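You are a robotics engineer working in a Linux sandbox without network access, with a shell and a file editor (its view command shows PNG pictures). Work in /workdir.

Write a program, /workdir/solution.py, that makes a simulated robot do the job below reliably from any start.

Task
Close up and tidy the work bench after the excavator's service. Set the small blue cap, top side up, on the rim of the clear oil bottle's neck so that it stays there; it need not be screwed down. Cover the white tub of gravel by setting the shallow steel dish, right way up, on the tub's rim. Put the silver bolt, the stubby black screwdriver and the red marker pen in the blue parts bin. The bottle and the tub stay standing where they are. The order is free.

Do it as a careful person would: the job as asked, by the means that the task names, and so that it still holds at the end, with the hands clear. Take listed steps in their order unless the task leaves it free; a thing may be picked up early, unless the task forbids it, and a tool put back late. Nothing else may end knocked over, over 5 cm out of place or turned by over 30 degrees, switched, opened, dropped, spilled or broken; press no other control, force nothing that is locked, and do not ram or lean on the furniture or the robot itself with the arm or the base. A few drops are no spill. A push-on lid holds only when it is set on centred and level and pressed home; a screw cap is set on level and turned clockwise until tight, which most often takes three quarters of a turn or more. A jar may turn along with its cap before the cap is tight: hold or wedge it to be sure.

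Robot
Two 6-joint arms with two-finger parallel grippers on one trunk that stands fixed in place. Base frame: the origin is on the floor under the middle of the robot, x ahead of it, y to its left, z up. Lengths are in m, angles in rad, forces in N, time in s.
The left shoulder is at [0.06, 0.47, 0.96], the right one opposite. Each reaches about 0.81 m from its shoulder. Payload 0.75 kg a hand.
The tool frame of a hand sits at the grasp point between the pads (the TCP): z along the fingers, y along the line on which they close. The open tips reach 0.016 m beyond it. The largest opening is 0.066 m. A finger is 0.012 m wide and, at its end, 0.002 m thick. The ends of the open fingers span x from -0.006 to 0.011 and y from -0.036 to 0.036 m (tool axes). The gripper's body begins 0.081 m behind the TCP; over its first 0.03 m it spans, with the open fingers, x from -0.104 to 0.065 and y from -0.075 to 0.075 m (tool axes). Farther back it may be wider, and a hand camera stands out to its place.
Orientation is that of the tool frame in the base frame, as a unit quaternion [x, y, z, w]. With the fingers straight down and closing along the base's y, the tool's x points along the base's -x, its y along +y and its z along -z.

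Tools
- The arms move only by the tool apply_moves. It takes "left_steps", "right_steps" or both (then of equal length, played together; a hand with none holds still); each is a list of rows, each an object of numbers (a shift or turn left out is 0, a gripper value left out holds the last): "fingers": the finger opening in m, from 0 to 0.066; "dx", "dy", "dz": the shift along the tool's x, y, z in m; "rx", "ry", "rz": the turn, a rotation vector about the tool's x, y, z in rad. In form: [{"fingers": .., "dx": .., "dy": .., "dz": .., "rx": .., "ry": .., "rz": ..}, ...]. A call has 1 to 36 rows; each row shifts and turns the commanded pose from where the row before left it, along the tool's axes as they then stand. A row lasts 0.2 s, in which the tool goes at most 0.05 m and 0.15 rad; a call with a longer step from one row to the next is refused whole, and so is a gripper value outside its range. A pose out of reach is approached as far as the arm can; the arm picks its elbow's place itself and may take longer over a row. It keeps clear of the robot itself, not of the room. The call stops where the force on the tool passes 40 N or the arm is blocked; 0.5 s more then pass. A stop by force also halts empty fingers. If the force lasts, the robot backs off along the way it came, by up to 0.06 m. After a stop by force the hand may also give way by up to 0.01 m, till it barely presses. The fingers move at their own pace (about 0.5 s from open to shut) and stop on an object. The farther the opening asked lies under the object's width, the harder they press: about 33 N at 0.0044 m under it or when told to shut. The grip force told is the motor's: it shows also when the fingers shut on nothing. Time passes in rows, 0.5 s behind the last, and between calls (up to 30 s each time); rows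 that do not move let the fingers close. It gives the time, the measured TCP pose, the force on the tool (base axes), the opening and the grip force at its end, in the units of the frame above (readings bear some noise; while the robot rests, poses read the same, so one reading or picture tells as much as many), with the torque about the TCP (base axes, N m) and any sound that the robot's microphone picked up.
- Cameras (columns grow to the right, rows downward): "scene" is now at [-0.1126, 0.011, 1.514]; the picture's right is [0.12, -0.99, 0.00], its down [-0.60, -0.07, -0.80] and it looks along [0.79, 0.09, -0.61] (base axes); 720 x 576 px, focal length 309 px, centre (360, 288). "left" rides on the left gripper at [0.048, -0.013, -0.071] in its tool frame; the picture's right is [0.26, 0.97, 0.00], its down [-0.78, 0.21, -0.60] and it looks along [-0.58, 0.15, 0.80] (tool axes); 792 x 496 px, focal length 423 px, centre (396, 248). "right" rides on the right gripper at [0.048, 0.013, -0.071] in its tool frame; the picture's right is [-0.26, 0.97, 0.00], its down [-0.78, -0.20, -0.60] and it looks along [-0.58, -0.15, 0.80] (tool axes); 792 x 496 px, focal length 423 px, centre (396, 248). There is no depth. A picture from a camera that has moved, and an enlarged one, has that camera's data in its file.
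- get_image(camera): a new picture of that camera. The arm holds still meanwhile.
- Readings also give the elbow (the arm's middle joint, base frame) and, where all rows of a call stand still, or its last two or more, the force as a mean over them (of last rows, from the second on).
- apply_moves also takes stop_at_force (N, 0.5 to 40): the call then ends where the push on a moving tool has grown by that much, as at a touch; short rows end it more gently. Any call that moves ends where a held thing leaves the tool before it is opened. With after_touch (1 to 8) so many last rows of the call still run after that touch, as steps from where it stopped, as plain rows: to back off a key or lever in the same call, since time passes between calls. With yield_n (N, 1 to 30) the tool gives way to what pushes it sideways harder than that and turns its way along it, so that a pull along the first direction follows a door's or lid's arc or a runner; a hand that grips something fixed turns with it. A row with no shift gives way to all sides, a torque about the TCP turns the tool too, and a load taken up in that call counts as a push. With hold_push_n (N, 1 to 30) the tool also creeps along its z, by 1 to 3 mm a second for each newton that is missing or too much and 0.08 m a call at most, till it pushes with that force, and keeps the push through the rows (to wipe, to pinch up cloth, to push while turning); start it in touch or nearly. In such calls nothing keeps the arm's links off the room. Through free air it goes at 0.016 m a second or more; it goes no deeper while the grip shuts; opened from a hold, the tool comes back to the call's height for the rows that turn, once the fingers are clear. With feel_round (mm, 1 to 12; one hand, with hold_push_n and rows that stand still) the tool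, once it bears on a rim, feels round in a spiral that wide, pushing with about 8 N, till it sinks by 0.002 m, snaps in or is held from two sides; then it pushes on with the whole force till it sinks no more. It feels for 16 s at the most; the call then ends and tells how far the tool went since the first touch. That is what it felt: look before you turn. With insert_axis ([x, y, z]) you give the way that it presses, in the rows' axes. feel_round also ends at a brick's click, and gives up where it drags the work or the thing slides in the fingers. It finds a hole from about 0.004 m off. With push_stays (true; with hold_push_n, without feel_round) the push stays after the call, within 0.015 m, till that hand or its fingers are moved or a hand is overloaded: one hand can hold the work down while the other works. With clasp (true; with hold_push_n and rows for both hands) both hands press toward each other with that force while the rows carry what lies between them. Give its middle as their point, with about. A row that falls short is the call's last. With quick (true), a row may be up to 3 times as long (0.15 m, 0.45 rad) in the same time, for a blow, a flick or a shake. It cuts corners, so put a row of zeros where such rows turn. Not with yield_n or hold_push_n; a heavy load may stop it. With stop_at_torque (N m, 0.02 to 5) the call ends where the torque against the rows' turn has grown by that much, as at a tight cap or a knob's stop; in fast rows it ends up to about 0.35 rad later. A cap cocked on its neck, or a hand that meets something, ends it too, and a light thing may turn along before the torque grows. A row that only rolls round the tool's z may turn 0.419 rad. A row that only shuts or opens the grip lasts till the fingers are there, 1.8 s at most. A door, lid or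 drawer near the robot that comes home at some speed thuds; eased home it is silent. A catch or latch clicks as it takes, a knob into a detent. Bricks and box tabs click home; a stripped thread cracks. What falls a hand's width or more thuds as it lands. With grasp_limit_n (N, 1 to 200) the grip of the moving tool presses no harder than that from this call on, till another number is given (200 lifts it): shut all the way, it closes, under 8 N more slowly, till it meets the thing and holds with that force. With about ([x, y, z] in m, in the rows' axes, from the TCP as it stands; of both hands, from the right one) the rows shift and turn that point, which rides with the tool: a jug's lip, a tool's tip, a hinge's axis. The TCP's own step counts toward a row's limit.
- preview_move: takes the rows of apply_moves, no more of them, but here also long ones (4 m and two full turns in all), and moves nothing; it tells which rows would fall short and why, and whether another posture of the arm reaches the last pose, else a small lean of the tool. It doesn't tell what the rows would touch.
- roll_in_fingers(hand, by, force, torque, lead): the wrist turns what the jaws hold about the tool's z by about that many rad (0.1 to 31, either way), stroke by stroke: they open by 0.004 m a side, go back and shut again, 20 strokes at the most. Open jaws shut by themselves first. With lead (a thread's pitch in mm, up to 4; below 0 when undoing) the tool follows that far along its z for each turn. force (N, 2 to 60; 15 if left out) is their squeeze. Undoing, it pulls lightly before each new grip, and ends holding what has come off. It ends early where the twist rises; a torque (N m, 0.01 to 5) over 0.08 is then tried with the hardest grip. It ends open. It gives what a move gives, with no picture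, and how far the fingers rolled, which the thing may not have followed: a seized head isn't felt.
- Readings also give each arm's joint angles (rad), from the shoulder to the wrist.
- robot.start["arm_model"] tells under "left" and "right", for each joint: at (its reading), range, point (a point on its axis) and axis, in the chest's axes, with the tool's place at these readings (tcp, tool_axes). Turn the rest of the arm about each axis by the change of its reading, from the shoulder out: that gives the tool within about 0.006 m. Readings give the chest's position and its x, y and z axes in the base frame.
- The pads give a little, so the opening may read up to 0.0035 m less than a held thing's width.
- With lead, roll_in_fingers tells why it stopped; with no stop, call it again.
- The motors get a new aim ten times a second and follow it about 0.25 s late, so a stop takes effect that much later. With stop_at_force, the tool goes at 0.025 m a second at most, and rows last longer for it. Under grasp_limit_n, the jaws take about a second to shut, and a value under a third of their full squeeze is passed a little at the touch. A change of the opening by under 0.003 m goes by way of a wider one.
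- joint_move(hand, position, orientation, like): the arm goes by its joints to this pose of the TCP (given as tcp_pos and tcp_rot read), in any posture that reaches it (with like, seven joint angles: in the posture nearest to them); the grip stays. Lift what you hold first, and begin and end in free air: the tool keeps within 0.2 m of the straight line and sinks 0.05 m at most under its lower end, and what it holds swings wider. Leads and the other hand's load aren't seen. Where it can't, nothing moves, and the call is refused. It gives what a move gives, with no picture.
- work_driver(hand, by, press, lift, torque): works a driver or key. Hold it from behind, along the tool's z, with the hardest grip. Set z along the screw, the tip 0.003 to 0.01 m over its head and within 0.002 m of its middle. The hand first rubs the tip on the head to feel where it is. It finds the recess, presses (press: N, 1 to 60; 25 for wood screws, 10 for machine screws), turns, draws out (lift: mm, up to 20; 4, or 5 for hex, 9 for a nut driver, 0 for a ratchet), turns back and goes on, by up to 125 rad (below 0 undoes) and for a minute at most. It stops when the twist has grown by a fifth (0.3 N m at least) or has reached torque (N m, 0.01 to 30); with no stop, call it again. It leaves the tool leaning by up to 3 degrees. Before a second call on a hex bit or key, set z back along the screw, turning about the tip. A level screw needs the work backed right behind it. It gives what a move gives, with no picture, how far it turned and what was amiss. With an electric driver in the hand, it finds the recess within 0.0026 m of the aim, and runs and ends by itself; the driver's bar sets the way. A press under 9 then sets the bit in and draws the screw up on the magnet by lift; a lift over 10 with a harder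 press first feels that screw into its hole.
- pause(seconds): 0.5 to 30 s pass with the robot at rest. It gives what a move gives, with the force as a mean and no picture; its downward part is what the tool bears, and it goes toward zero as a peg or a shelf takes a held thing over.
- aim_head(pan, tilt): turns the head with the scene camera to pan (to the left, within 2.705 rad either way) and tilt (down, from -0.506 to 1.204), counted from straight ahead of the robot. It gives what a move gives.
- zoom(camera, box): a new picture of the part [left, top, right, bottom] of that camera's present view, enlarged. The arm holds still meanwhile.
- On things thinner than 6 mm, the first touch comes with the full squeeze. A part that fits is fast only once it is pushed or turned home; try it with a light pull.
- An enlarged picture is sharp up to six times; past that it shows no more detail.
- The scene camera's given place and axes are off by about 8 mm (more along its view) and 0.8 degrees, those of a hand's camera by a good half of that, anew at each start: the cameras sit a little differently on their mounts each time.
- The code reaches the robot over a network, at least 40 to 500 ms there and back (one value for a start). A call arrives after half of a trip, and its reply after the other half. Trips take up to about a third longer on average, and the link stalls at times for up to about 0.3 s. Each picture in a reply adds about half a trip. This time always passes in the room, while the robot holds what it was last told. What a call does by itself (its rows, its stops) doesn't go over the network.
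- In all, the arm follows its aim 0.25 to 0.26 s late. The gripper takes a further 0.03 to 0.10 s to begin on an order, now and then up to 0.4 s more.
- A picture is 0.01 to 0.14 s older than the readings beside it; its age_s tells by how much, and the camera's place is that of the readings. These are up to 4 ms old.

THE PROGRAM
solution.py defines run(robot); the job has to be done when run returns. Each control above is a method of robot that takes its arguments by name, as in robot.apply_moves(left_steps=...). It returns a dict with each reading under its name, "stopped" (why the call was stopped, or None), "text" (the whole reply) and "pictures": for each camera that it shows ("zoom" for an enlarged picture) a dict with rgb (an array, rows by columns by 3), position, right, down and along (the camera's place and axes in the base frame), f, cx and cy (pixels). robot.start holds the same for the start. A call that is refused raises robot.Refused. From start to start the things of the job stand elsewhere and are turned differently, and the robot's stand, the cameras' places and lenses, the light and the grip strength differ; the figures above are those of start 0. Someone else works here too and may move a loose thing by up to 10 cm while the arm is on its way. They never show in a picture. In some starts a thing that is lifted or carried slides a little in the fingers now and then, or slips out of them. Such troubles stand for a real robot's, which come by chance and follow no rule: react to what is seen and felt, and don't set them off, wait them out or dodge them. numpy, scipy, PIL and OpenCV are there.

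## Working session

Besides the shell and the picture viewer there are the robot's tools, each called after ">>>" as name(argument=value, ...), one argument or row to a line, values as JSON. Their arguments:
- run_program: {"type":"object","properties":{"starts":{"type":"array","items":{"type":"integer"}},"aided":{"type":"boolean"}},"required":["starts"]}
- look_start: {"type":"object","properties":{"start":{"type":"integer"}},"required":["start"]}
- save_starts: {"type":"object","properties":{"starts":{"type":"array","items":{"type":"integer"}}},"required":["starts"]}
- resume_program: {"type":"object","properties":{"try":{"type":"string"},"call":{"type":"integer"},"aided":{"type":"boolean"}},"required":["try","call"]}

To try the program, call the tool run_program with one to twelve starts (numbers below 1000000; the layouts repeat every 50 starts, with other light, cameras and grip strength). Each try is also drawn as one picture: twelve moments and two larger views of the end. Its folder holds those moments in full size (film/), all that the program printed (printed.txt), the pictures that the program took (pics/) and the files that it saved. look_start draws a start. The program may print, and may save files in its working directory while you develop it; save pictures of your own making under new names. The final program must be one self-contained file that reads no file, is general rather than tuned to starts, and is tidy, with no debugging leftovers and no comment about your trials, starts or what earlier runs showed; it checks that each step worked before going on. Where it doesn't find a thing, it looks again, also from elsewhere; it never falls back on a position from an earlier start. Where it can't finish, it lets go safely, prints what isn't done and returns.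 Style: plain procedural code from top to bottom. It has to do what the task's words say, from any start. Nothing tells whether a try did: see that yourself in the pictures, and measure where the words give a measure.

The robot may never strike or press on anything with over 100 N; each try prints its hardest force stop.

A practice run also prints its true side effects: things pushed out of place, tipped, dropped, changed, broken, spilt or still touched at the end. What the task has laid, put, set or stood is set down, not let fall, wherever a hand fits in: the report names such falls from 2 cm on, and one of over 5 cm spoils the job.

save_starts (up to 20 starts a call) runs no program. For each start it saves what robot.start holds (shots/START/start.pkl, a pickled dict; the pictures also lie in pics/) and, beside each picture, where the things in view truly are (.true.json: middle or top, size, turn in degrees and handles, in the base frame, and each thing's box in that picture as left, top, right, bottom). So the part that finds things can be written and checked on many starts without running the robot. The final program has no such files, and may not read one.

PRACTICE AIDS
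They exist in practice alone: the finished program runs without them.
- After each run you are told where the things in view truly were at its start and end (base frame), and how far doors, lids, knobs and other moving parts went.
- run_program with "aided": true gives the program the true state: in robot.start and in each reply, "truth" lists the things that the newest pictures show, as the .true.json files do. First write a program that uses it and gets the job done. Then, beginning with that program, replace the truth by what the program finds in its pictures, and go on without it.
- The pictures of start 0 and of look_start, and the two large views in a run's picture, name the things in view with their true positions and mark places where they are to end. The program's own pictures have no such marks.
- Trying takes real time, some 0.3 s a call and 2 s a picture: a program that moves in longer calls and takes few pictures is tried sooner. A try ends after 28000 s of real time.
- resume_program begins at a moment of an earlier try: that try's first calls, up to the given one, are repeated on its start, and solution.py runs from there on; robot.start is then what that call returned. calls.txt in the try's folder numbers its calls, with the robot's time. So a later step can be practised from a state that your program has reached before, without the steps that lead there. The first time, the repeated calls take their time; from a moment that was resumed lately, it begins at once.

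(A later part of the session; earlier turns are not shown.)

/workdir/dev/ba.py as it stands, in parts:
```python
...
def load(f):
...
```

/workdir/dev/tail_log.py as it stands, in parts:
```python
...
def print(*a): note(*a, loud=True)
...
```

```bash
cd /workdir/dev; cat parts/60_plan.py parts/70_move.py
```

```text
# ---------------------------------------------------------------- planning
# Grips and ways of setting down are each described by a few values in -1..1, which are then
# searched for the least strain.

# Ways to grip: the width between the pads, the free room at each pad, how far the tips go below
# the line of contact, the range of places along the thing, the largest pitch and roll.
GRIPS = {"cap": [SimpleNamespace(width=0.034, room=0.008, depth=0.007, span=(-4, 4), pitch=0.85, roll=0.0)],
         "dish": [SimpleNamespace(width=0.004, room=0.011, depth=0.02, span=(-4, 4), pitch=0.7, roll=0.0)],
         "marker": [SimpleNamespace(width=0.017, room=0.006, depth=0.0075, span=(-0.045, 0.045), pitch=0.8, roll=0.45)],
         "screwdriver": [SimpleNamespace(width=0.035, room=0.005, depth=0.014, span=(-0.034, -0.024), pitch=0.8, roll=0.55)],
         "bolt": [SimpleNamespace(width=0.0095, room=0.005, depth=0.006, span=(-0.008, 0.004), pitch=0.8, roll=0.4),
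                  SimpleNamespace(width=0.058, room=0.004, depth=0.0055, span=None, pitch=0.8, roll=0.0)]}
BACK_OFF = 0.028


def open_gap(grip):
    return min(grip.width + 2 * grip.room, FULL_GAP)


def grip_pose(name, grip, values):
    """The tool's pose in the thing's frame, and the strains of that grip, from four values."""
    low, high = grip.span or (0, 0)
    place = low + (high - low) * (values[:, 0] + 1) / 2
    pitch, roll = values[:, 1] * grip.pitch, values[:, 2] * grip.roll
    if name == "cap":
        contact = spin(Z, place) @ shift(z=0.01)
    elif name == "dish":
        contact = spin(Z, place) @ shift(y=DISH_RADIUS - 0.002, z=DISH_HEIGHT) @ spin(X, -DISH_FLARE)
    else:
        contact = shift(x=place) @ spin(Y, -np.arcsin(resting(name)[0, 2])) @ spin(Z, 0.0 if grip.span else np.pi / 2)
    bite = (grip.depth - (open_gap(grip) / 2 + 0.002) * np.abs(np.sin(roll))) / np.cos(roll)
    beyond = (np.minimum(bite, 0.02 if name == "dish" else 0.01) - 0.006 * np.abs(np.sin(pitch))) / np.cos(pitch)
    pose = (contact @ spin(X, roll) @ spin(Y, pitch) @ DOWN @ spin(Z, np.pi * (values[:, 3] > 0))
            @ shift(x=-PAD_MIDDLE, z=beyond - TIP))
    terms = [np.maximum(1 - (bite - 0.002) / (min(grip.depth, 0.009) - 0.002), 0), 0.5 * np.abs(values[:, 1]),
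             np.abs(place) / 0.1 * (name == "marker") + 0.7 * (grip.span is None)]
    return pose, np.stack(terms, -1)


def backed_off(tool, distance=BACK_OFF):
    """The tool pose drawn back as nearly upward as open fingers can go past what lies between them."""
    upward = np.array([0, 0, 1]) - tool[..., :3, Y] * tool[..., 2:3, Y]
    return shift(*np.moveaxis(upward * distance / length(upward)[..., None], -1, 0)) @ tool


def visit_strains(world, arm, name, grip, tools, held=None, ignore=()):
    """The strains of being at these tool poses with open fingers, and of backing off from there."""
    terms = strains(world, arm, tools, open_gap(grip), None if held is None else name, held, (name, *ignore))
    terms[:, :4] = np.maximum(terms[:, :4], strains(world, arm, backed_off(tools), open_gap(grip), ignore=(name, *ignore)))
    sideways = ramp((tools @ arm.mount)[:, 2, Z], -0.7, 0.2)
    return np.c_[terms, sideways]


def set_down_pose(world, arm, name, grip, held, site, values):
    """The thing's pose when it is let go at a site, and the strains of that, from six values."""
    turned = spin(Z, 1.2 * np.pi * values[:, 0])
    if site in SEAT_HEIGHT:
        pose, terms = seat_of(world, site) @ turned, []
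    elif site == "bench":
        area = world.free_area
        places = (area.min_bound + area.max_bound + values[:, 1:3] * (area.max_bound - area.min_bound)) / 2
        pose = shift(*places.T, BENCH) @ turned @ resting(name)
        outside = carried(pose, HULLS[name])[..., :2] @ area.equations[:, :2].T + area.equations[:, 2]
        terms = [np.maximum(1 + outside.max((1, 2)) / 0.01, 0), 2.0 * over_bin(world, pose)]
    else:
        pose = (world.things["bin"] @ shift(*(values[:, 1:3] * (BIN_HALF - 0.02)).T) @ turned
                @ spin(Y, 0.6 * values[:, 3]) @ spin(X, 0.9 * values[:, 4]))
        lowest = carried(pose, HULLS[name])[..., Z].min(-1)
        tips = carried(pose @ np.linalg.inv(held), hand_points(open_gap(grip)))[..., Z].min(-1)
        pose = shift(z=BENCH + BIN_FLOOR + 0.002 + 0.02 * (values[:, 5] + 1) - np.minimum(lowest, tips)) @ pose
        fall = pose[:, 2, 3] - BENCH - BIN_FLOOR - resting(name)[2, 3]
        terms = [np.sqrt(np.maximum(fall, 0) / 0.038)] * 5 + [ramp(fall, 0.011, 0.019)] * 2
    ignore = [site] if site in SEAT_HEIGHT else []
    return pose, np.column_stack([visit_strains(world, arm, name, grip, pose @ np.linalg.inv(held), held, ignore), *terms])


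def optimise(terms_of, values, random, rounds, crowd=100):
    """Differential evolution from these first values; gives the best values, their cost and worst strain."""
    costs = cost_of(terms_of(values))
    best = np.argsort(costs)[:crowd]
    values, costs = values[best], costs[best]
    for _ in range(rounds):
        leader = values[np.argsort(costs)[random.integers(crowd // 5, size=crowd)]]
        a, b = values[random.integers(crowd, size=(2, crowd))]
        trial = values + random.uniform(0.2, 0.9, (crowd, 1)) * (leader - values + a - b)
        trial = np.where(random.random(values.shape) < 0.85, np.clip(trial, -1, 1), values)
        trial_costs = cost_of(terms_of(trial))
        better = trial_costs < costs
        values[better], costs[better] = trial[better], trial_costs[better]
    best = values[[costs.argmin()]]
    return best, costs.min(), terms_of(best).max()


def plan_legs(world, name, legs):
    """The first leg of the easiest way to move a thing by these legs, each an arm, a grip and a site."""
    def terms_of(values):
        pose, terms = world.things[name], []
        for (arm, grip, site), part in zip(legs, np.split(values, len(legs), 1)):
            tool, grip_terms = grip_pose(name, grip, part[:, :4])
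            terms += [grip_terms, visit_strains(world, arm, name, grip, pose @ tool, ignore=bases_under(world, name))]
            pose, end_terms = set_down_pose(world, arm, name, grip, np.linalg.inv(tool), site, part[:, 4:])
            terms.append(end_terms)
        return np.hstack(terms)

    first = world.random.uniform(-1, 1, (1000, 10 * len(legs)))
    values, cost, worst = optimise(terms_of, first, world.random, 70 * len(legs))
    arm, grip, site = legs[0]
    return SimpleNamespace(name=name, arm=arm, grip=grip, site=site, cost=cost, worst=worst,
                           tool=grip_pose(name, grip, values[:, :4])[0][0], ending=values[:, 4:10], terms=terms_of(values)[0])


def bases_under(world, name):
    return [base for base in SEAT_HEIGHT if base in world.things
            and length(world.things[name][:3, 3] - seat_of(world, base)[:3, 3]) < 0.04]


def plan_move(world, name):
    """A plan that takes a thing to its goal or, if that is too hard, to a better place on the bench."""
    def arms_near(thing):
        return [arm for arm in world.arms.values() if length(world.things[thing][:2, 3] - SHOULDER[arm.hand][:2]) < 0.78]

    last_legs = [(arm, grip, GOALS[name]) for arm in arms_near(GOALS[name]) for grip in GRIPS[name]]
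    plans = [plan_legs(world, name, [leg]) for leg in last_legs * 2 if leg[0] in arms_near(name)]
    if not any(plan.worst < 1.03 for plan in plans):
        plans = [plan_legs(world, name, [(arm, GRIPS[name][0], "bench"), leg]) for arm in arms_near(name) for leg in last_legs]
    world.tried = plans
    return min((plan for plan in plans if plan.worst < 1.03), key=lambda plan: plan.cost, default=None)


def adapt_ending(world, plan):
    """Plan the setting down anew for how things lie now, keeping near the old plan if that can be."""
    arm, old = plan.arm, plan.ending

    def terms_of(values):
        terms = set_down_pose(world, arm, plan.name, plan.grip, arm.load_pose, plan.site, values)[1]
        return np.c_[terms, np.minimum(np.abs(values - old) / 0.15, 1) * 0.7]

    near = np.clip(old + world.random.normal(0, 0.03, (200, 6)) * (np.arange(200) > 0)[:, None], -1, 1)
    plan.ending, _, worst = optimise(terms_of, near, world.random, 15)
    if worst > 1.1:
        plan.ending, _, worst = optimise(terms_of, world.random.uniform(-1, 1, (1000, 6)), world.random, 60)
    if worst > 1.15:
        return None
    return set_down_pose(world, arm, plan.name, plan.grip, arm.load_pose, plan.site, plan.ending)[0][0]


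# ---------------------------------------------------------------- getting about

PARK = np.array([0.0, -0.14, 1.39, 0.0, 1.9, 0.0])
MIRROR = {"left": np.ones(6), "right": np.array([-1, 1, 1, -1, 1, -1])}
# Postures of the left arm, all high above the things, that show the bench from many sides.
SURVEY = np.array([PARK,
                   [-0.1, 0.38, 0.8, -0.8, 1.92, -0.63],
                   [-0.5, 0.24, 1.03, 0.55, 1.35, -2.5],
                   [-0.78, -0.38, 1.62, 0.32, 1.42, 0.12],
                   [-0.95, 0.38, 0.8, 0.8, 2.04, 1.98],
                   [-0.5, 0.27, 0.99, -0.35, 1.22, 2.15],
                   [0.05, 0.05, 1.3, -0.6, 1.35, 2.75]])
CLIMB_STEP = 0.014
SIDESTEPS = lattice(*[(0, -1, 1)] * 5).reshape(-1, 5)


def lowest_point(arm, tool):
    points = hand_points(arm.gap)
    if arm.load:
        points = np.vstack([points, carried(arm.load_pose, HULLS[arm.load])])
    return carried(tool, points)[..., Z].min(-1)


def climb(world, arm, poses, level, ignore):
    """Extend a list of tool poses upward to this level, leaning and sidestepping where that helps."""
    turns = nudge(np.c_[np.zeros((len(SIDESTEPS), 3)), 0.07 * SIDESTEPS[:, 2:]])
    while lowest_point(arm, poses[-1]) < level and len(poses) < 30:
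        options = turns @ poses[-1]
        options[:, :3, 3] = poses[-1][:3, 3] + np.c_[0.008 * SIDESTEPS[:, :2], np.full(len(SIDESTEPS), CLIMB_STEP)]
        terms = strains(world, arm, options, arm.gap, arm.load, arm.load_pose, ignore, 0.03)
        poses.append(options[np.argmin(cost_of(terms) + 0.03 * np.abs(SIDESTEPS).sum(1))])


def joint_line(start, end):
    return np.linspace(start, end, int(np.abs(end - start).max() / 0.03) + 2)[1:]


def apart(one, other):
    """About how far the parts of the hand are from each other in two tool poses."""
    step = step_between(one, other)
    return length(step[..., :3]) + 0.08 * length(step[..., 3:])


def route(world, arm, goal, ignore=()):
    """Joint readings that lead up from here, across at the lowest safe level and down to the goal."""
    up, down = [tool_now(arm)], [goal]
    lowest = min(max(lowest_point(arm, up[0]), lowest_point(arm, goal)), BENCH + BIN_HEIGHT + 0.04)
    for level in np.arange(lowest - CLIMB_STEP, BENCH + 0.3, CLIMB_STEP):
        climb(world, arm, up, level, ignore)
        climb(world, arm, down, level, ignore)
        across = joint_line(*joints_for(arm, np.array([up[-1], down[-1]])))
        tools = true_tool(arm, across)
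        terms = strains(world, arm, tools, arm.gap, arm.load, arm.load_pose, room=0.04)
        clear = terms[:, 2:].max() < 0.5 and lowest_point(arm, tools).min() > max(level - 0.04, BENCH + 0.02)
        if clear or apart(up[-1], down[-1]) < 0.03:
            legs = [straight(arm, a, b) for a, b in zip(up, up[1:])] + [across]
            return np.vstack(legs + [straight(arm, a, b) for a, b in zip(down[::-1], down[-2::-1])])
    raise Setback(f"the {arm.hand} arm has no free way")


def move_straight(world, arm, tool, speed=0.05):
    follow(world, arm, straight(arm, tool_now(arm), tool), speed)


def park(world, arm):
    if np.abs(arm.joints - PARK).max() > 0.1:
        follow(world, arm, route(world, arm, true_tool(arm, PARK)), 0.2)


def tour(world, postures):
    """Pictures from both hands in these postures, headed by one of the whole bench from the head."""
    views = []
    for arm in world.arms.values():
        for joints in postures * MIRROR[arm.hand]:
            follow(world, arm, joint_line(arm.joints, joints), 0.22)
            views.append(hand_view(world, arm))
        follow(world, arm, joint_line(arm.joints, PARK), 0.22)
    return [bench_view(world)] + views


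def survey(world):
    """Picture the bench from many sides, and calibrate cameras and arms."""
    arms = list(world.arms.values())
    world.robot.aim_head(pan=0.0, tilt=0.76)
    for arm in arms:
        follow(world, arm, joint_line(arm.joints, PARK), 0.2)
        set_fingers(world, arm, FULL_GAP)
    scene, *views = tour(world, SURVEY)
    world.bench_map, world.bench = bench_pattern(scene, MAP_GRID)[0], bench_colour(scene)
    for reach in (45, 6):
        for view in views:
            register(world, view, reach)
        if not all(arm.sightings for arm in arms):
            raise Setback("the hand cameras could not be matched to the bench")
        calibrate(world, arms, with_scene=True)
    scene.pose = scene_camera(world)
    for view in views:
        view.pose = hand_camera(view.arm, view.joints)
    for arm in arms:
        arm.bench = np.median([bench_colour(view) for view in views if view.arm is arm], 0)
    return [scene] + views
```

```bash
cd /workdir/dev; cat parts/80_job.py build.sh tail_log.py load.py tail_lag.py truthworld.py
```

```text
# ---------------------------------------------------------------- the job

def approach(world, arm, name, aim, ignore):
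    """Go to the tool pose that aim gives, stopping on the way to look at a thing and to aim anew."""
    for _ in range(10):
        goal = aim()
        if apart(tool_now(arm), goal) < 0.008:
            return
        path = route(world, arm, goal, ignore)
        left = length(true_tool(arm, path)[:, :3, 3] - goal[:3, 3])
        if left.max() > 0.12:
            follow(world, arm, path[:np.flatnonzero(left > 0.08)[-1] + 1], 0.16)
        else:
            follow(world, arm, path, 0.07)
            settle(world, arm, goal, 0.003)
        look(world, arm, name)
    raise Setback(f"the {arm.hand} hand does not get to the {name}")


def check_grip(world, plan):
    arm, width = plan.arm, plan.grip.width
    if not max(width - 0.007, 0.002) < arm.gap < width + 0.006:
        raise Setback(f"the {plan.name} is not in the fingers")


def pick_up(world, plan):
    arm, name = plan.arm, plan.name
    under = bases_under(world, name)

    def aim():
        tool = world.things[name] @ plan.tool
        if visit_strains(world, arm, name, plan.grip, tool[None], ignore=under).max() > 1.15:
            raise Setback(f"the {name} has to be gripped in another way")
        return tool

    set_fingers(world, arm, open_gap(plan.grip))
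    look(world, arm, name)
    approach(world, arm, name, lambda: backed_off(aim()), [name, *under])
    settle(world, arm, backed_off(aim()), 0.002)
    move_straight(world, arm, backed_off(aim(), 0.004))
    settle(world, arm, aim())
    look(world, arm, name)
    if apart(tool_now(arm), aim()) > 0.007:
        raise Setback(f"the {name} is not between the fingers")
    settle(world, arm, aim(), 0.0015)
    set_fingers(world, arm, 0.0)
    check_grip(world, plan)
    arm.load, arm.load_pose = name, np.linalg.inv(tool_now(arm)) @ world.things[name]
    move_straight(world, arm, shift(z=0.025) @ tool_now(arm))
    check_grip(world, plan)


def set_down(world, plan):
    arm, name = plan.arm, plan.name
    hover = 0.004 if plan.site == "bin" else 0.012

    def aim(height):
        check_grip(world, plan)
        plan.end = adapt_ending(world, plan)
        if plan.end is None:
            plan.site = "bench"
            raise Setback(f"the {name} cannot be set down there with this grip")
        return shift(z=height) @ plan.end @ np.linalg.inv(arm.load_pose)

    watched = name if plan.site == "bench" else plan.site
    look(world, arm, watched)
    approach(world, arm, watched, lambda: aim(hover), [plan.site] * (plan.site in SEAT_HEIGHT))
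    if plan.site == "bottle":
        settle(world, arm, aim(0.004))
        look(world, arm, watched)
    settle(world, arm, aim(0.0), 0.002 if plan.site == "bin" else 0.0008)
    check_grip(world, plan)
    set_fingers(world, arm, open_gap(plan.grip))
    arm.load = None
    world.things[name] = plan.end if plan.site in SEAT_HEIGHT else laid_down(world, name, plan.end)
    move_straight(world, arm, backed_off(tool_now(arm)))
    follow(world, arm, route(world, arm, shift(z=0.03) @ tool_now(arm)), 0.07)
    look(world, arm, name)
    if plan.site != "bench" and not is_done(world, name):
        raise Setback(f"the {name} did not stay where it was put")


def laid_down(world, name, pose):
    """How a thing will lie once it is let go from this pose."""
    height = support(world, pose[None, :3, 3])[0]
    return shift(*pose[:2, 3], height) @ spin(Z, np.arctan2(pose[1, X], pose[0, X])) @ resting(name)


def withdraw(world, plan):
    """After a setback, take the hand clear; it keeps what it still holds well."""
    arm = plan.arm
    if arm.load and arm.gap < max(plan.grip.width - 0.007, 0.002):
        world.lost.add(arm.load)
        world.things[arm.load] = laid_down(world, arm.load, tool_now(arm) @ arm.load_pose)
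        arm.load = None
    if not arm.load:
        set_fingers(world, arm, open_gap(plan.grip))
    if lowest_point(arm, tool_now(arm)) < BENCH + 0.2:
        move_straight(world, arm, backed_off(tool_now(arm)))


def take_stock(world):
    """With the arms out of the way, check on every thing and search for those that are lost."""
    for arm in world.arms.values():
        park(world, arm)
    views, held = [bench_view(world)], [arm.load for arm in world.arms.values()]
    for name in LOOKS:
        if name in world.things and name not in held and name not in world.lost:
            track(world, name, views, False)
    if world.lost:
        views = tour(world, SURVEY[1::2]) if not any(held) else views
        for name in [name for name in LOOKS if name in world.lost]:
            search(world, name, views)


def next_plan(world, tries):
    for name, base in GOALS.items():
        if tries[name] < 6 and not is_done(world, name) and not {name, base} & world.lost:
            plan = plan_move(world, name)
            if plan:
                tries[name] += 1
                return plan
    return None


def tidy_bench(world):
    views = survey(world)
    for name in LOOKS:
        search(world, name, views)
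    world.free_area = ConvexHull(np.vstack([carried(pose, HULLS[name])[:, :2] for name, pose in world.things.items()]))
    tries, plan, checked = dict.fromkeys(GOALS, 0), None, False
    for _ in range(40):
        try:
            if world.lost and not checked:
                take_stock(world)
                checked = True
            if not (plan and plan.arm.load):
                plan = next_plan(world, tries)
                if plan is None:
                    if checked:
                        return
                    take_stock(world)
                    checked = True
                    continue
                for arm in world.arms.values():
                    if arm is not plan.arm:
                        park(world, arm)
                checked = False
                pick_up(world, plan)
            checked = False
            set_down(world, plan)
        except Setback as setback:
            print(f"Setback: {setback}.")
            if plan:
                withdraw(world, plan)


def run(robot):
    world = SimpleNamespace(robot=robot, arms={hand: new_arm(hand, robot.start) for hand in HANDS},
                            scene_given=None, scene_error=np.zeros(6), things={}, lost=set(LOOKS),
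                            random=np.random.default_rng(0))
    tidy_bench(world)
    for name, base in GOALS.items():
        if not is_done(world, name):
            print(f"Not done: the {name} is not {'in' if base == 'bin' else 'on'} the {base}.")
#!/bin/bash
# usage: build.sh [tail]
cd /workdir/dev
if [ -n "$1" ]; then cat parts/*.py truthworld.py tail_$1.py > ../solution.py; else cat parts/*.py > ../solution.py; fi
python -m py_compile ../solution.py && wc -l ../solution.py; rm -rf ../__pycache__

# ======== development tail: logging only
import pickle, time
np.set_printoptions(precision=1, suppress=True, linewidth=200)
LOG = []; TRUTH = {}; FRESH = []; CLOCK = [0.0]; NOTES = open('notes.txt', 'w'); COUNT = [0]; T0 = [0]
def note(*a, loud=False):
    s = f'[{COUNT[0]} t={CLOCK[0]:.0f} c={time.process_time() - T0[0]:.0f}] ' + ' '.join(f'{x:.2f}' if isinstance(x, float) else str(x) for x in a)
    NOTES.write(s + '\n'); NOTES.flush()
    if loud: _print(s, flush=True)
_print = print
def print(*a): note(*a, loud=True)
class Spy:
    def __init__(s, r): s.r = r; s.start = r.start; s.Refused = r.Refused; s.take(r.start)
    def take(s, rep):
        if rep.get('pictures'):
            FRESH[:] = rep.get('truth', [])
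            for t in FRESH: TRUTH[t['name']] = t
        CLOCK[0] = rep.get('time', CLOCK[0])
    def __getattr__(s, k):
        def f(**kw):
            rep = getattr(s.r, k)(**kw); s.take(rep); COUNT[0] += 1
            t = rep.get('text', '')
            if 'sound' in t or 'heard' in t or rep.get('stopped'): note('   TEXT', rep.get('stopped'), [l[:120] for l in t.split('\n') if 'sound' in l or 'heard' in l])
            return rep
        return f
PENDING = []
def keep(world, tag):
    for view, truth, fresh, n in PENDING:
        d = dict(vars(view)); d['rgb'] = cv2.imencode('.png', view.rgb, [cv2.IMWRITE_PNG_COMPRESSION, 1])[1]
        d['arm'] = view.arm and view.arm.hand
        d.update(scene_given=world.scene_given, scene_error=world.scene_error, tag=tag, n=n, truth=truth, fresh=fresh, things=dict(world.things), before=dict(BEFORE), lost=set(world.lost), scene_bench=getattr(world, 'bench', None),
                 arms={h: dict(joints=view.postures[h][0], gap=view.postures[h][1], load=a.load, load_pose=a.load_pose, error=a.error, mount=a.mount, bench=a.bench) for h, a in world.arms.items()})
        LOG.append(d)
    PENDING.clear()
BEFORE = {}
def wrap(name, after=None, before=None):
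    f = globals()[name]
    def g(*a, **k):
        if before: before(*a, **k)
        r = None
        try:
            r = f(*a, **k); return r
        finally:
            if after: after(r, *a, **k)
    globals()[name] = g
def pend(v, *a):
    if v is not None: PENDING.append((v, dict(TRUTH), [t['name'] for t in FRESH], COUNT[0]))
for _n in ('hand_view', 'scene_close_up', 'bench_view'): wrap(_n, pend)
def tr(n):
    return next((t for t in TRUTH.values() if NAMES.get(t['name']) == n), None)
def centre(n, p): return (p @ shift(z=0 if n in RESTING else HULLS[n][:, 2].max() / 2))[:3, 3]
def err(w, n):
    t = tr(n)
    return '' if t is None else f"{n} err {(centre(n, w.things[n]) - t['centre']) * 1000} true {np.array(t['centre']) * 1000} tilt {t['tilt']} yaw {t['yaw']}"
def after_look(r, w, arm, name):
    views = [p[0] for p in PENDING]; keep(w, name)
    s = ''
    for n in dict.fromkeys([name] + [arm.load] * bool(arm.load)):
        R = [rating(w, n, [v], w.things[n]) for v in views]
        st = step_between(BEFORE[n], w.things[n]) if n != arm.load else step_between(BEFORE['lp'], arm.load_pose)
        s += f' | {n} ' + ' '.join('%.2f/%.1f' % x for x in R) + f' moved {length(st[:3]) * 1000:.1f}mm {np.degrees(length(st[3:])):.0f}d ' + err(w, n)
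    note('  look', len(LOG) - 2, 'tcp', (tool_now(arm)[:3, 3] * 1000).round(), 'gap %.1f' % (arm.gap * 1000), s, w.lost or '')
def before_look(w, arm, name): BEFORE.clear(); BEFORE.update(w.things, lp=arm.load_pose)
wrap('look', after_look, before_look)
wrap('survey', lambda r, w: keep(w, 'survey'))
wrap('take_stock', lambda r, w: (keep(w, 'stock'), note('stock', w.lost, {n: bool(is_done(w, n)) for n in GOALS})))
wrap('search', lambda r, w, n, views: note(' search', n, n in w.lost and 'LOST' or '%.2f/%.1f ' % rating(w, n, views, w.things[n]) + err(w, n)))
wrap('plan_move', lambda p, w, n: note('PLAN', n, *((p.arm.hand, p.site, p.grip.span is None and 'ends' or '', 'cost', float(p.cost), 'worst', float(p.worst), 'lean', np.degrees(np.arccos(-(w.things[n] @ p.tool)[2, 2])).round()) if p else ('NONE', [(round(q.cost, 1), round(q.worst, 2), int(q.terms.argmax())) for q in w.tried]))))
wrap('settle', lambda r, w, arm, tool, *a: note('    settle', step_between(tool, tool_now(arm))[:3] * 1000))
wrap('set_fingers', lambda r, w, arm, gap: note('    fingers', '%.1f -> %.1f' % (gap * 1000, arm.gap * 1000)))
_run = run
def run(robot):
    T0[0] = time.process_time(); t1 = time.time()
    try:
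        _run(Spy(robot))
    finally:
        pickle.dump(LOG, open('log.pkl', 'wb')); print('end: real', round(time.time() - t1), 'views', len(LOG))
import glob,pickle,sys,time,json
sys.path.insert(0,'/workdir/dev')
for _f in sorted(glob.glob('/workdir/dev/parts/[0-8]*.py')): exec(compile(open(_f).read(),_f,'exec'))
np.set_printoptions(precision=3,suppress=True,linewidth=200)
from sheet import sheet
exec(open('/workdir/dev/truthworld.py').read())
def readlog(run):
    L=pickle.load(open(f'/workdir/runs/{run}/log.pkl','rb')); out=[]
    for d in L:
        v=SimpleNamespace(**d); v.png=v.rgb; v.rgb=None; v.hand=v.arm; out.append(v)
    return out
def img(v):
    if v.rgb is None: v.rgb=cv2.imdecode(v.png,1)
    return v.rgb
def draw(im,v,P,col=(255,0,0),closed=False,dots=False):
    uv=np.round(project(v,P).clip(-9999,9999)*16).astype('i4')
    if dots:
        for p in uv: cv2.circle(im,tuple(map(int,p)),24,col,-1,cv2.LINE_AA,4)
    else: cv2.polylines(im,[uv],closed,col,1,cv2.LINE_AA,4)
def rebuild(L,v,base=None):
    """a world and a usable view for log entry v"""
    arms={h:SimpleNamespace(hand=h,**a) for h,a in v.arms.items()}
    new=hasattr(v,'before')
    w=SimpleNamespace(arms=arms,things=dict(v.things) if new else true_things(v.truth.values()),random=np.random.default_rng(0),lost=set(),bench=getattr(v,'scene_bench',None))
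    img(v); v.arm=arms[v.hand] if v.hand else None
    v.postures={h:(a.joints,a.gap) for h,a in arms.items()}
    v.bench=None if new else bench_colour(v)
    if new and v.tag=='survey':
        for a in arms.values(): a.bench=getattr(a,'bench',None)
    return w
def pair(L,i):
    w=rebuild(L,L[i+1]); rebuild(L,L[i]); L[i].arm=w.arms[L[i].hand]
    return w,L[i].arm,[L[i+1],L[i]]
def overlay(w,v,name,pose,grain=0.0008,size=300,margin=0.008):
    P=windows(w,[v],name,pose,margin,grain)
    if not P: return None
    P=P[0]; c,sh,o=evidence(name,P,pose[None]); px,_,fit,vis,_,sp,sf,sv=DEBUG
    k=size/max(P.rgb.shape[:2]); im=np.zeros((size,size,3),'u1'); b=cv2.resize(P.rgb,None,fx=k,fy=k,interpolation=cv2.INTER_CUBIC)[:size,:size]; im[:b.shape[0],:b.shape[1]]=b
    for p,f,ok in zip((px[0]+.5)*k-.5,fit[0],vis[0]):
        if ok: cv2.circle(im,tuple(map(int,np.round(p*16))),20,(0,255,0) if f>0.5 else (255,255,0) if f>0.25 else (255,0,0),-1,cv2.LINE_AA,4)
    for p,f,ok in zip((sp[0]+.5)*k-.5,sf[0],sv[0]):
        if ok: cv2.circle(im,tuple(map(int,np.round(p*16))),44,(0,255,255) if f>0.5 else (255,0,255),1,cv2.LINE_AA,4)
    return im,c[0],sh[0],o[0]
def survey_of(run):
    L=readlog(run); w=rebuild(L,L[0]); V=[L[0]]
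    for v in L[1:]:
        if v.tag!='survey': break
        post={h:(a['joints'],a['gap']) for h,a in v.arms.items()}
        img(v); v.arm=w.arms[v.hand]; v.postures=post; v.bench=bench_colour(v)
        if v.bench is None: v.bench=V[-1].bench
        V.append(v)
    return w,V
RUNS=['010_start3']+[f'011_start{n}' for n in (0,1,2,4,6,7,8,9,11,13,16,19)]
def crop(im,px,pad=12):
    lo,hi=px.min(0)-pad,px.max(0)+pad; n=int((hi-lo).max()); return cv2.getRectSubPix(im,(n,n),tuple(map(float,np.round((lo+hi)/2))))
def big(im,w): return cv2.resize(im,(w,w),interpolation=cv2.INTER_CUBIC)
import time, pickle
np.set_printoptions(precision=0, suppress=True, linewidth=200)
def run(robot):
    world = SimpleNamespace(robot=robot, arms={hand: new_arm(hand, robot.start) for hand in HANDS}, things={}, random=np.random.default_rng(0))
    arm = world.arms['left']; D = []; t0 = time.time()
    def go(c, speed=0.2):
        path = joint_line(arm.command, c); T = arm_frames('left', np.vstack([arm.command, path]))[2]
        rows = [dict(zip(("dx", "dy", "dz", "rx", "ry", "rz"), s)) for s in step_between(T[:-1], T[1:]).tolist()]
        for k in range(0, len(rows), 36): play(world, arm, rows[k:k + 36])
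        arm.command = c; D.append((c, arm.joints))
    for post in ([-0.85, 0.55, 0.87, 0.7, 1.4, 1.05], [0.1, -0.1, 1.5, 0.0, 1.7, -2.0], [-0.3, 0.6, 0.6, -0.3, 1.7, 2.0], [-0.85, 0.55, 0.87, 0.7, 1.4, 1.05]):
        post = np.array(post); go(post); print('arrive', (arm.joints - arm.command) * 1000)
        for k in range(22):
            go(np.clip(arm.command + world.random.normal(size=6) * [.008, .03, .015, .008, .008, .008], post - .08, post + .08))
        lag = np.array([b - a for a, b in D[-22:]]) * 1000; print('   min', lag.min(0), 'max', lag.max(0))
    print('moves', len(D), time.time() - t0)
    t0 = time.time(); robot.get_image(camera='left'); t1 = time.time(); robot.zoom(camera='scene', box=[200., 200., 320., 296.]); t2 = time.time(); robot.zoom(camera='scene', box=[200., 200., 440., 392.]); t3 = time.time()
    print('image %.1f zoom6 %.1f zoom3 %.1f' % (t1 - t0, t2 - t1, t3 - t2))
    pickle.dump(D, open('lag.pkl', 'wb'))
NAMES={'lid':'cap','bottle of hydraulic oil':'bottle','steel parts dish':'dish','tub of model gravel':'tub','marker pen':'marker','parts bin':'bin','stubby screwdriver':'screwdriver','bolt':'bolt'}
def true_pose(t):
    n=NAMES[t['name']]; c=t['centre']
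    return shift(c[0],c[1],t['foot_top_z'][0])@spin(Z,np.radians(t['yaw']-90*(n=='bin')))@resting(n)
def true_things(L): return {NAMES[t['name']]:true_pose(t) for t in L if t['name'] in NAMES}
```

```bash
cd /workdir/dev; cat runs 2>/dev/null; cat ../runs/013_start4/printed.txt; python - <<'E'
import pickle, numpy as np
import matplotlib
E
python - <<'E'
import pickle, numpy as np
np.set_printoptions(precision=1,suppress=True,linewidth=220)
D=pickle.load(open('/workdir/runs/013_start4/lag.pkl','rb'))
C=np.array([d[0] for d in D]); R=np.array([d[1] for d in D])
for i in range(len(D)):
    if i%23==0: print('--- arrive', (R[i]-C[i])*1000); continue
    print('dc',' '.join('%6.1f'%x for x in (C[i]-C[i-1])*1000),' dr',' '.join('%6.1f'%x for x in (R[i]-R[i-1])*1000),' lag',' '.join('%6.1f'%x for x in (R[i]-C[i])*1000))
E
```

```text
arrive [ -2.  -9.  -5. -11.   6.  -5.]
   min [ -5. -18. -15. -10.  -6.  -9.] max [ 5. 36. 17.  3. 13.  9.]
arrive [ 11.  13.  -2. -15.  -1.  12.]
   min [  5. -17.  -2. -22.  -8.   0.] max [ 18.  14.  21. -10.  10.  17.]
arrive [  9. -15.  15.  -9.  -4.  -6.]
   min [  1. -26.  -2. -14. -16.  -5.] max [11. 24. 40. -2. 11.  6.]
arrive [ -0.  25.   0. -10.   4.  -2.]
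   min [ -8. -17. -12. -10.  -4.  -9.] max [ 3. 27. 15.  3. 14.  8.]
moves 92 162.65568208694458
image 1.5 zoom6 1.5 zoom3 1.2
--- arrive [ -1.6  -9.1  -4.6 -10.8   5.7  -5. ]
dc    1.0   -4.0    9.6    0.8   -4.3    2.9  dr    0.8    0.8    9.3    3.5   -6.4    5.5  lag   -1.8   -4.3   -4.9   -8.1    3.5   -2.4
dc   10.4   28.4  -10.6  -10.1   -5.0    0.3  dr    7.8   14.2    5.5   -2.3  -14.2    1.5  lag   -4.5  -18.5   11.1   -0.2   -5.7   -1.2
dc  -18.6   -6.6  -18.7   -5.9   -4.4   -2.5  dr  -15.5    3.8  -13.0   -2.9    5.0   -6.0  lag   -1.3   -8.1   16.8    2.8    3.7   -4.7
dc    3.3   31.3   -1.9   10.9   -5.3    2.8  dr    2.2   32.8  -11.8    1.6   -3.6    2.3  lag   -2.4   -6.6    7.0   -6.6    5.4   -5.3
dc    7.2    2.8  -11.2   -7.4   -3.7    1.8  dr    7.8    3.5  -10.0   -2.8   -4.6    5.6  lag   -1.8   -6.0    8.1   -2.0    4.5   -1.4
dc   -8.1   -6.3   -2.4    4.3    1.7    2.8  dr   -3.1   -0.4  -10.6   -1.6    1.5    6.2  lag    3.2   -0.1   -0.1   -8.0    4.2    2.0
dc   -5.2   -3.9   11.8   11.9  -10.1   12.1  dr   -6.4    1.4   -3.1   10.5   -0.9    8.4  lag    2.0    5.2  -15.0   -9.4   13.4   -1.7
dc   10.8   23.4    4.0   -2.5   11.7   15.7  dr    6.0    9.5   11.0   -0.3   -0.7   16.2  lag   -2.8   -8.7   -8.0   -7.2    1.0   -1.2
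dc   14.4   14.7    5.4   -9.7   -0.0    5.3  dr   12.4   10.5   14.2   -4.3   -0.9    0.9  lag   -4.8  -13.0    0.8   -1.8    0.1   -5.5
dc  -10.3    0.0    6.4    5.6   -9.5   -5.3  dr   -5.2    5.6   -1.5   -1.6    2.1    1.4  lag    0.3   -7.4   -7.1   -8.9   11.7    1.2
dc   -3.5  -35.1   26.1   -4.0    2.6   -2.1  dr   -3.0   -0.1   29.2    1.8   -6.9    0.6  lag    0.8   27.6   -4.0   -3.2    2.2    3.8
dc   12.7   35.1    9.5  -17.6    0.4    5.5  dr    9.0   -0.1    9.9  -18.8   -0.3   -2.7  lag   -2.8   -7.6   -3.6   -4.4    1.5   -4.3
dc    8.0  -18.5   27.3  -10.6   -5.3    7.5  dr    6.8    0.3   32.8   -6.3   -3.4    3.0  lag   -4.0   11.2    1.9   -0.1    3.4   -8.8
dc    0.4   18.5    2.8   -5.1   -3.0   -8.7  dr    1.7    0.9    0.7   -7.1   -5.1   -0.5  lag   -2.7   -6.4   -0.3   -2.1    1.4   -0.6
dc  -10.2    0.0    8.7   10.4   -6.0   13.5  dr   -5.3   -0.1    2.0    2.1   -1.8   10.3  lag    2.2   -6.5   -7.0  -10.4    5.6   -3.8
dc   -2.3    0.0   -6.5   -5.9    2.0    8.3  dr   -3.4    2.5   -0.8   -0.1    1.7   11.9  lag    1.1   -4.0   -1.3   -4.6    5.2   -0.1
dc    1.3  -17.6  -20.1  -11.2    4.0    7.9  dr    0.6   -1.8  -23.1  -11.6    3.4   17.1  lag    0.3   11.7   -4.3   -5.0    4.7    9.1
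dc   -1.3  -32.2   13.1  -10.2   -5.7    5.0  dr   -0.5  -12.4   10.3   -5.0   -4.4   -2.7  lag    1.1   31.6   -7.1    0.3    5.9    1.5
dc  -18.0   11.6   -8.7    0.9   -0.6    1.6  dr  -17.0    1.7   -7.9   -1.0    3.5    0.5  lag    2.1   21.7   -6.2   -1.7   10.0    0.4
dc    5.6  -22.8   21.3    5.8    6.7    5.7  dr    0.9   -8.5   17.0    0.2   -5.2    2.2  lag   -2.5   35.9  -10.5   -7.2   -1.9   -3.2
dc    6.3   25.3    1.1  -11.4   -1.1   -6.2  dr    8.1   -0.6    4.2   -4.4    1.1   -0.6  lag   -0.7   10.0   -7.5   -0.2    0.3    2.4
dc  -11.4    7.8   -8.5   -8.2   -8.3    2.1  dr   -5.9   -0.3    2.6  -12.2   -2.2    5.4  lag    4.8    2.0    3.6   -4.2    6.4    5.6
--- arrive [ 10.5  13.4  -1.5 -15.4  -1.3  12.2]
dc    2.9   39.7   -0.2    8.3   11.2    9.2  dr    5.3   12.4    4.1    6.2    8.8    0.7  lag   12.9  -13.8    2.8  -17.6   -3.7    3.7
dc  -18.9   36.9    5.1    3.4    3.0    3.1  dr  -20.2   35.6    4.4    7.8    1.2    4.2  lag   11.6  -15.1    2.1  -13.1   -5.5    4.9
dc    2.6  -10.8  -28.5   -0.9   -6.4    8.6  dr    0.1    1.0  -14.9   -0.5   -0.4   10.0  lag    9.2   -3.3   15.7  -12.7    0.6    6.2
dc   -2.3    2.5  -12.7   -4.1   -0.1  -11.9  dr    2.5    1.5  -10.9   -7.1   -0.3   -1.2  lag   14.0   -4.4   17.5  -15.8    0.4   16.9
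dc    2.4   -3.2  -17.8  -19.2    4.1   -2.4  dr   -1.2   -1.2  -22.9  -14.3    4.7  -10.6  lag   10.4   -2.4   12.4  -10.9    1.0    8.8
dc   -4.2   -7.1   27.2   -0.4    0.7  -11.9  dr    0.4    0.7   12.6   -6.7    1.3   -7.6  lag   15.1    5.4   -2.3  -17.2    1.6   13.1
dc   13.2   22.0   16.0    0.4    7.3    3.0  dr    7.8   -0.8   19.9   -0.3    1.1   -0.9  lag    9.8  -17.5    1.6  -17.9   -4.7    9.3
dc    4.9   -4.6  -22.1    8.2  -15.5   -1.9  dr    0.2    6.6  -14.1    8.6   -1.3   -3.2  lag    5.0   -6.3    9.6  -17.5    9.5    8.0
dc   -1.6  -31.3    9.2   -1.6   -3.5    4.2  dr    4.8  -12.1    0.4    0.3   -8.2    4.8  lag   11.5   13.0    0.8  -15.6    4.8    8.6
dc   -3.8   35.9    5.3   -3.8  -15.6  -10.5  dr   -5.9    7.6    6.8    0.5  -17.4  -12.6  lag    9.4  -15.3    2.3  -11.2    2.9    6.4
dc    8.7   -1.5   -4.2   13.1  -10.3   -4.7  dr    8.2    2.9   -0.4    5.8  -11.5    0.1  lag    8.9  -10.9    6.2  -18.6    1.8   11.2
dc   -3.8    1.5  -10.0   -4.9  -12.8    5.8  dr   -0.4    1.5    0.0    0.2  -11.5    1.5  lag   12.3  -10.9   16.1  -13.5    3.1    6.8
dc    6.4  -14.3    2.5  -10.3   -3.8   11.0  dr   -0.5    0.6   -2.7   -6.4   -3.1    6.0  lag    5.3    4.0   10.9   -9.6    3.8    1.7
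dc    1.1   14.3  -11.8    4.6   -1.6    4.5  dr    5.1    0.1   -2.9   -2.1   -3.1    3.1  lag    9.3  -10.2   19.8  -16.3    2.3    0.3
dc   -0.1  -16.8  -13.0   24.5   -0.6  -16.1  dr    2.9    0.2  -12.7   18.3   -3.3   -5.1  lag   12.2    6.8   20.1  -22.5   -0.4   11.3
dc   -5.2   16.8   -7.5   10.9    8.0   -1.2  dr   -6.3   -1.3  -10.6   17.2    4.5   -1.6  lag   11.1  -11.3   17.0  -16.1   -3.9   11.0
dc   -3.8  -30.1  -10.5  -11.8    9.6   12.7  dr   -1.1   -9.1   -6.5   -7.8    8.6    8.0  lag   13.8    9.8   21.0  -12.1   -4.9    6.2
dc  -10.0  -35.5   -6.9   -7.7  -24.9   -9.1  dr   -5.8  -34.9   -6.8  -10.4  -17.3   -3.5  lag   18.0   10.3   21.1  -14.8    2.6   11.8
dc   10.4  -10.4   12.8   -3.9   14.1    1.6  dr    8.0  -10.2   -1.2   -6.5    3.2    0.7  lag   15.6   10.5    7.1  -17.4   -8.3   10.9
dc   -3.1   76.0   -4.9   -9.8    1.6   -0.3  dr   -2.0   51.3    1.9   -9.2    5.7    1.4  lag   16.7  -14.2   13.8  -16.8   -4.2   12.6
dc    8.5  -27.6   12.1    6.8   -5.3    1.3  dr    1.0    0.4   -0.1    5.6    0.6   -0.0  lag    9.2   13.8    1.6  -18.0    1.8   11.3
dc   -6.6   27.6  -10.6   -3.6   -8.5   -2.8  dr   -4.5    3.5   -1.3    2.0   -3.4   -4.2  lag   11.3  -10.4   10.9  -12.4    6.9    9.9
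--- arrive [  8.7 -15.3  14.6  -8.6  -3.7  -6.3]
dc   -0.0   23.0   -9.2   -1.5  -11.3   -6.6  dr   -0.4   22.3   -5.5   -1.3   -2.4    0.4  lag    8.4  -16.0   18.2   -8.5    5.3    0.7
dc   22.0   31.2  -11.7  -10.7   -7.8   -0.2  dr   17.6   29.2   -8.4   -9.2   -9.0    0.1  lag    3.9  -18.1   21.5   -6.9    4.1    0.9
dc    0.3  -22.3  -19.3   11.4    3.6   -3.0  dr    1.0    0.1  -35.1    4.0    6.8   -3.6  lag    4.7    4.4    5.7  -14.3    7.3    0.3
dc   -1.8  -15.9  -39.8    0.9   -8.6   -8.0  dr    0.5    0.3  -35.1    3.6   -4.9   -3.1  lag    6.9   20.5   10.4  -11.6   10.9    5.2
dc   -5.1   22.0    0.0  -11.5    5.1    6.0  dr   -4.0    0.5  -12.6   -4.7    4.4   -1.4  lag    8.1   -1.0   -2.2   -4.8   10.2   -2.2
dc   -7.7   16.9    0.0    2.4  -10.1    6.7  dr   -7.4    1.5    9.2   -1.9  -17.2    3.9  lag    8.3  -16.3    7.1   -9.1    3.1   -4.9
dc    9.6   19.1    8.4  -30.2    2.1   -0.2  dr    2.1   18.1   18.1  -23.5   -4.8    3.9  lag    0.8  -17.3   16.7   -2.4   -3.8   -0.9
dc   -1.2  -18.9    0.8    3.3   -2.1   -3.7  dr    1.4    1.8   -3.4   -3.2    2.1    0.0  lag    3.4    3.4   12.5   -8.9    0.4    2.9
dc    9.8  -33.2   15.5    1.4   -6.4   -2.3  dr   11.3  -13.7   12.2   -0.6   -4.1   -0.3  lag    4.8   22.8    9.2  -11.0    2.7    4.9
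dc   -7.4   20.3    5.2   -4.5   -8.8    2.4  dr   -4.9   -3.6   12.5    0.1  -14.0   -1.0  lag    7.3   -1.0   16.5   -6.4   -2.4    1.5
dc    7.7   -3.4    6.3   -3.0    0.5   -2.3  dr    4.4    0.9   -1.0   -4.9    1.9   -2.4  lag    4.1    3.3    9.2   -8.4   -1.1    1.4
dc    2.4  -45.3    9.7   -1.8    2.9   -2.7  dr    0.6  -24.5    5.0   -0.1    2.9   -4.1  lag    2.4   24.1    4.6   -6.6   -1.1   -0.0
dc    2.6  -32.2   17.8  -13.6   -8.3    1.9  dr    4.6  -33.7   19.9  -11.9   -5.1    2.1  lag    4.4   22.5    6.7   -4.9    2.2    0.3
dc   11.7    8.3   -3.7  -11.4   -1.5   -0.2  dr   12.2   -1.1   -0.0  -15.9   -5.9    1.0  lag    4.9   13.1   10.4   -9.4   -2.2    1.4
dc   13.5   18.7  -22.9   16.2   -3.2   -7.0  dr   13.8   -2.8   -9.5   12.6   -5.2   -2.1  lag    5.1   -8.4   23.8  -13.1   -4.2    6.3
dc   11.8   -1.5   -5.5    1.8    6.8    7.9  dr   12.2    1.7  -15.4    2.1    9.1   -1.5  lag    5.5   -5.3   13.9  -12.8   -1.9   -3.1
dc  -11.0   60.0   14.2   -3.0   -6.5   -7.8  dr   -6.5   46.3   15.8   -0.9   -5.5    0.9  lag   10.0  -18.9   15.5  -10.7   -0.9    5.5
dc    1.0  -19.4  -11.5    6.5    2.9   -3.2  dr   -1.2    3.0   -1.6    8.6   -1.3   -4.4  lag    7.8    3.6   25.4   -8.6   -5.1    4.2
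dc    5.9   41.0  -16.4   -4.8    7.5    5.8  dr    3.8   11.4   -1.6   -5.2   -3.4    6.9  lag    5.7  -26.1   40.2   -8.9  -16.0    5.4
dc    1.8   11.7  -16.3  -11.8   -6.9    1.0  dr    1.2   18.1  -23.3   -8.4    1.8    1.8  lag    5.1  -19.6   33.2   -5.5   -7.2    6.2
dc   -6.4  -14.6   -1.5   -5.0   -8.0    2.9  dr   -0.3    1.5   -4.1   -8.3   -4.2    1.1  lag   11.2   -3.5   30.6   -8.8   -3.3    4.4
dc    6.4  -14.4    0.0   -4.6    4.3    0.7  dr   -0.3   -3.7    4.7   -2.6   -4.2   -2.7  lag    4.5    7.2   35.3   -6.7  -11.8    1.0
--- arrive [ -0.3  24.9   0.3 -10.1   4.4  -2.5]
dc   12.8  -32.9    5.4    3.6   -2.9    4.7  dr    4.5  -31.2    4.7   10.0   -1.3    1.4  lag   -8.5   26.6   -0.5   -3.7    6.0   -5.8
dc  -11.5   63.6  -20.1    7.4   -9.0    9.2  dr   -2.9   24.7  -11.8    3.6   -3.1   15.7  lag    0.1  -12.3    7.8   -7.5   11.9    0.7
dc   -3.1    4.8    0.8    8.8   -2.6  -23.7  dr   -4.2    5.8   -0.7    9.6   -0.7  -16.8  lag   -1.0  -11.3    6.4   -6.7   13.7    7.6
dc   -6.1    5.5   -6.6    6.2    8.1   -1.2  dr   -3.4   -0.7    2.0    2.6   -2.7   -5.0  lag    1.6  -17.5   15.0  -10.3    3.0    3.8
dc  -11.9   39.0   16.2   -2.4   16.9   -2.8  dr  -10.8   39.9    6.1    3.8   13.0   -8.8  lag    2.7  -16.6    4.8   -4.1   -0.9   -2.2
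dc   -9.1   -4.7   16.2   -7.5   15.6   -7.2  dr  -10.7    2.6   17.3   -4.5   12.9  -11.1  lag    1.1   -9.4    5.9   -1.0   -3.5   -6.2
dc    7.6    4.7   -2.3    8.6  -12.0   10.9  dr    0.6    0.0    7.2    1.9   -6.4    7.8  lag   -5.9  -14.0   15.5   -7.8    2.1   -9.2
dc   -0.5  -16.3   11.2    8.5    6.2   16.0  dr    0.8    1.8    0.3    7.8    5.6   16.0  lag   -4.6    4.0    4.6   -8.5    1.5   -9.2
dc    8.6   16.3   -8.1    0.9    4.5   -0.1  dr    6.6   -0.5    1.0    1.3    0.5    1.8  lag   -6.7  -12.8   13.6   -8.0   -2.5   -7.3
dc    2.4    0.0   12.7   -0.8   -2.8   -6.6  dr    1.8    0.8    3.8    1.0    1.9   -2.2  lag   -7.3  -12.0    4.8   -6.2    2.2   -2.9
dc   -7.1    0.0   -1.3    6.3  -10.4  -15.5  dr   -2.5    1.4    1.8    8.5   -0.8  -17.7  lag   -2.6  -10.6    7.8   -4.0   11.8   -5.0
dc   -8.4    0.0   16.0    2.7   -6.4   -1.0  dr   -6.5    0.4    8.7    2.4  -13.3    0.2  lag   -0.7  -10.2    0.5   -4.3    4.9   -3.8
dc   -2.4  -10.3  -37.6   -6.9   -1.5   12.1  dr   -3.9    0.7  -28.7   -4.8    1.5    6.6  lag   -2.2    0.8    9.4   -2.2    8.0   -9.3
dc    1.3   10.3   -5.9   -2.0  -31.2    3.7  dr   -0.9    0.0   -4.3   -0.8  -31.6    4.6  lag   -4.4   -9.5   11.0   -1.0    7.5   -8.4
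dc    4.4    0.0   -7.3    0.8   -5.6   -9.4  dr    3.4    2.2  -15.1   -3.8    0.1    2.6  lag   -5.4   -7.3    3.3   -5.5   13.3    3.5
dc   -5.7  -10.3   20.3    0.0   -6.3    1.1  dr   -1.2   -0.4    5.3    0.5   -6.4   -0.8  lag   -0.9    2.7  -11.8   -5.1   13.2    1.7
dc    1.7  -20.3   17.1  -15.1   -1.7    5.3  dr   -0.5    0.8   23.7   -6.9   -6.9    2.4  lag   -3.2   23.8   -5.2    3.1    8.0   -1.3
dc  -10.7   10.8   19.4    3.6  -13.5   -5.8  dr   -8.8   -1.2   31.4   -2.3  -19.1   -7.4  lag   -1.3   11.7    6.7   -2.8    2.5   -2.9
dc    9.9    9.0   -0.1    3.5    5.8   -5.7  dr    4.5    1.9   -4.0   -0.3    9.3   -0.7  lag   -6.6    4.7    2.8   -6.7    6.0    2.2
dc   -2.3    4.3   -8.2   -1.1   10.4   -7.7  dr   -0.9   -1.8    3.1    1.5    7.5  -11.2  lag   -5.2   -1.5   14.1   -4.1    3.1   -1.3
dc   15.4    6.6  -25.7   -1.1    2.7   -6.1  dr   13.9   -0.0  -25.3   -1.1    1.0   -6.6  lag   -6.7   -8.0   14.5   -4.1    1.3   -1.8
dc   -5.9   -7.1   11.1   -4.1   14.6    2.3  dr   -0.2    0.9   -3.8   -1.3   15.0   -2.8  lag   -1.0   -0.1   -0.3   -1.3    1.7   -7.0Traceback (most recent call last):
  File "<stdin>", line 2, in <module>
ModuleNotFoundError: No module named 'matplotlib'
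```

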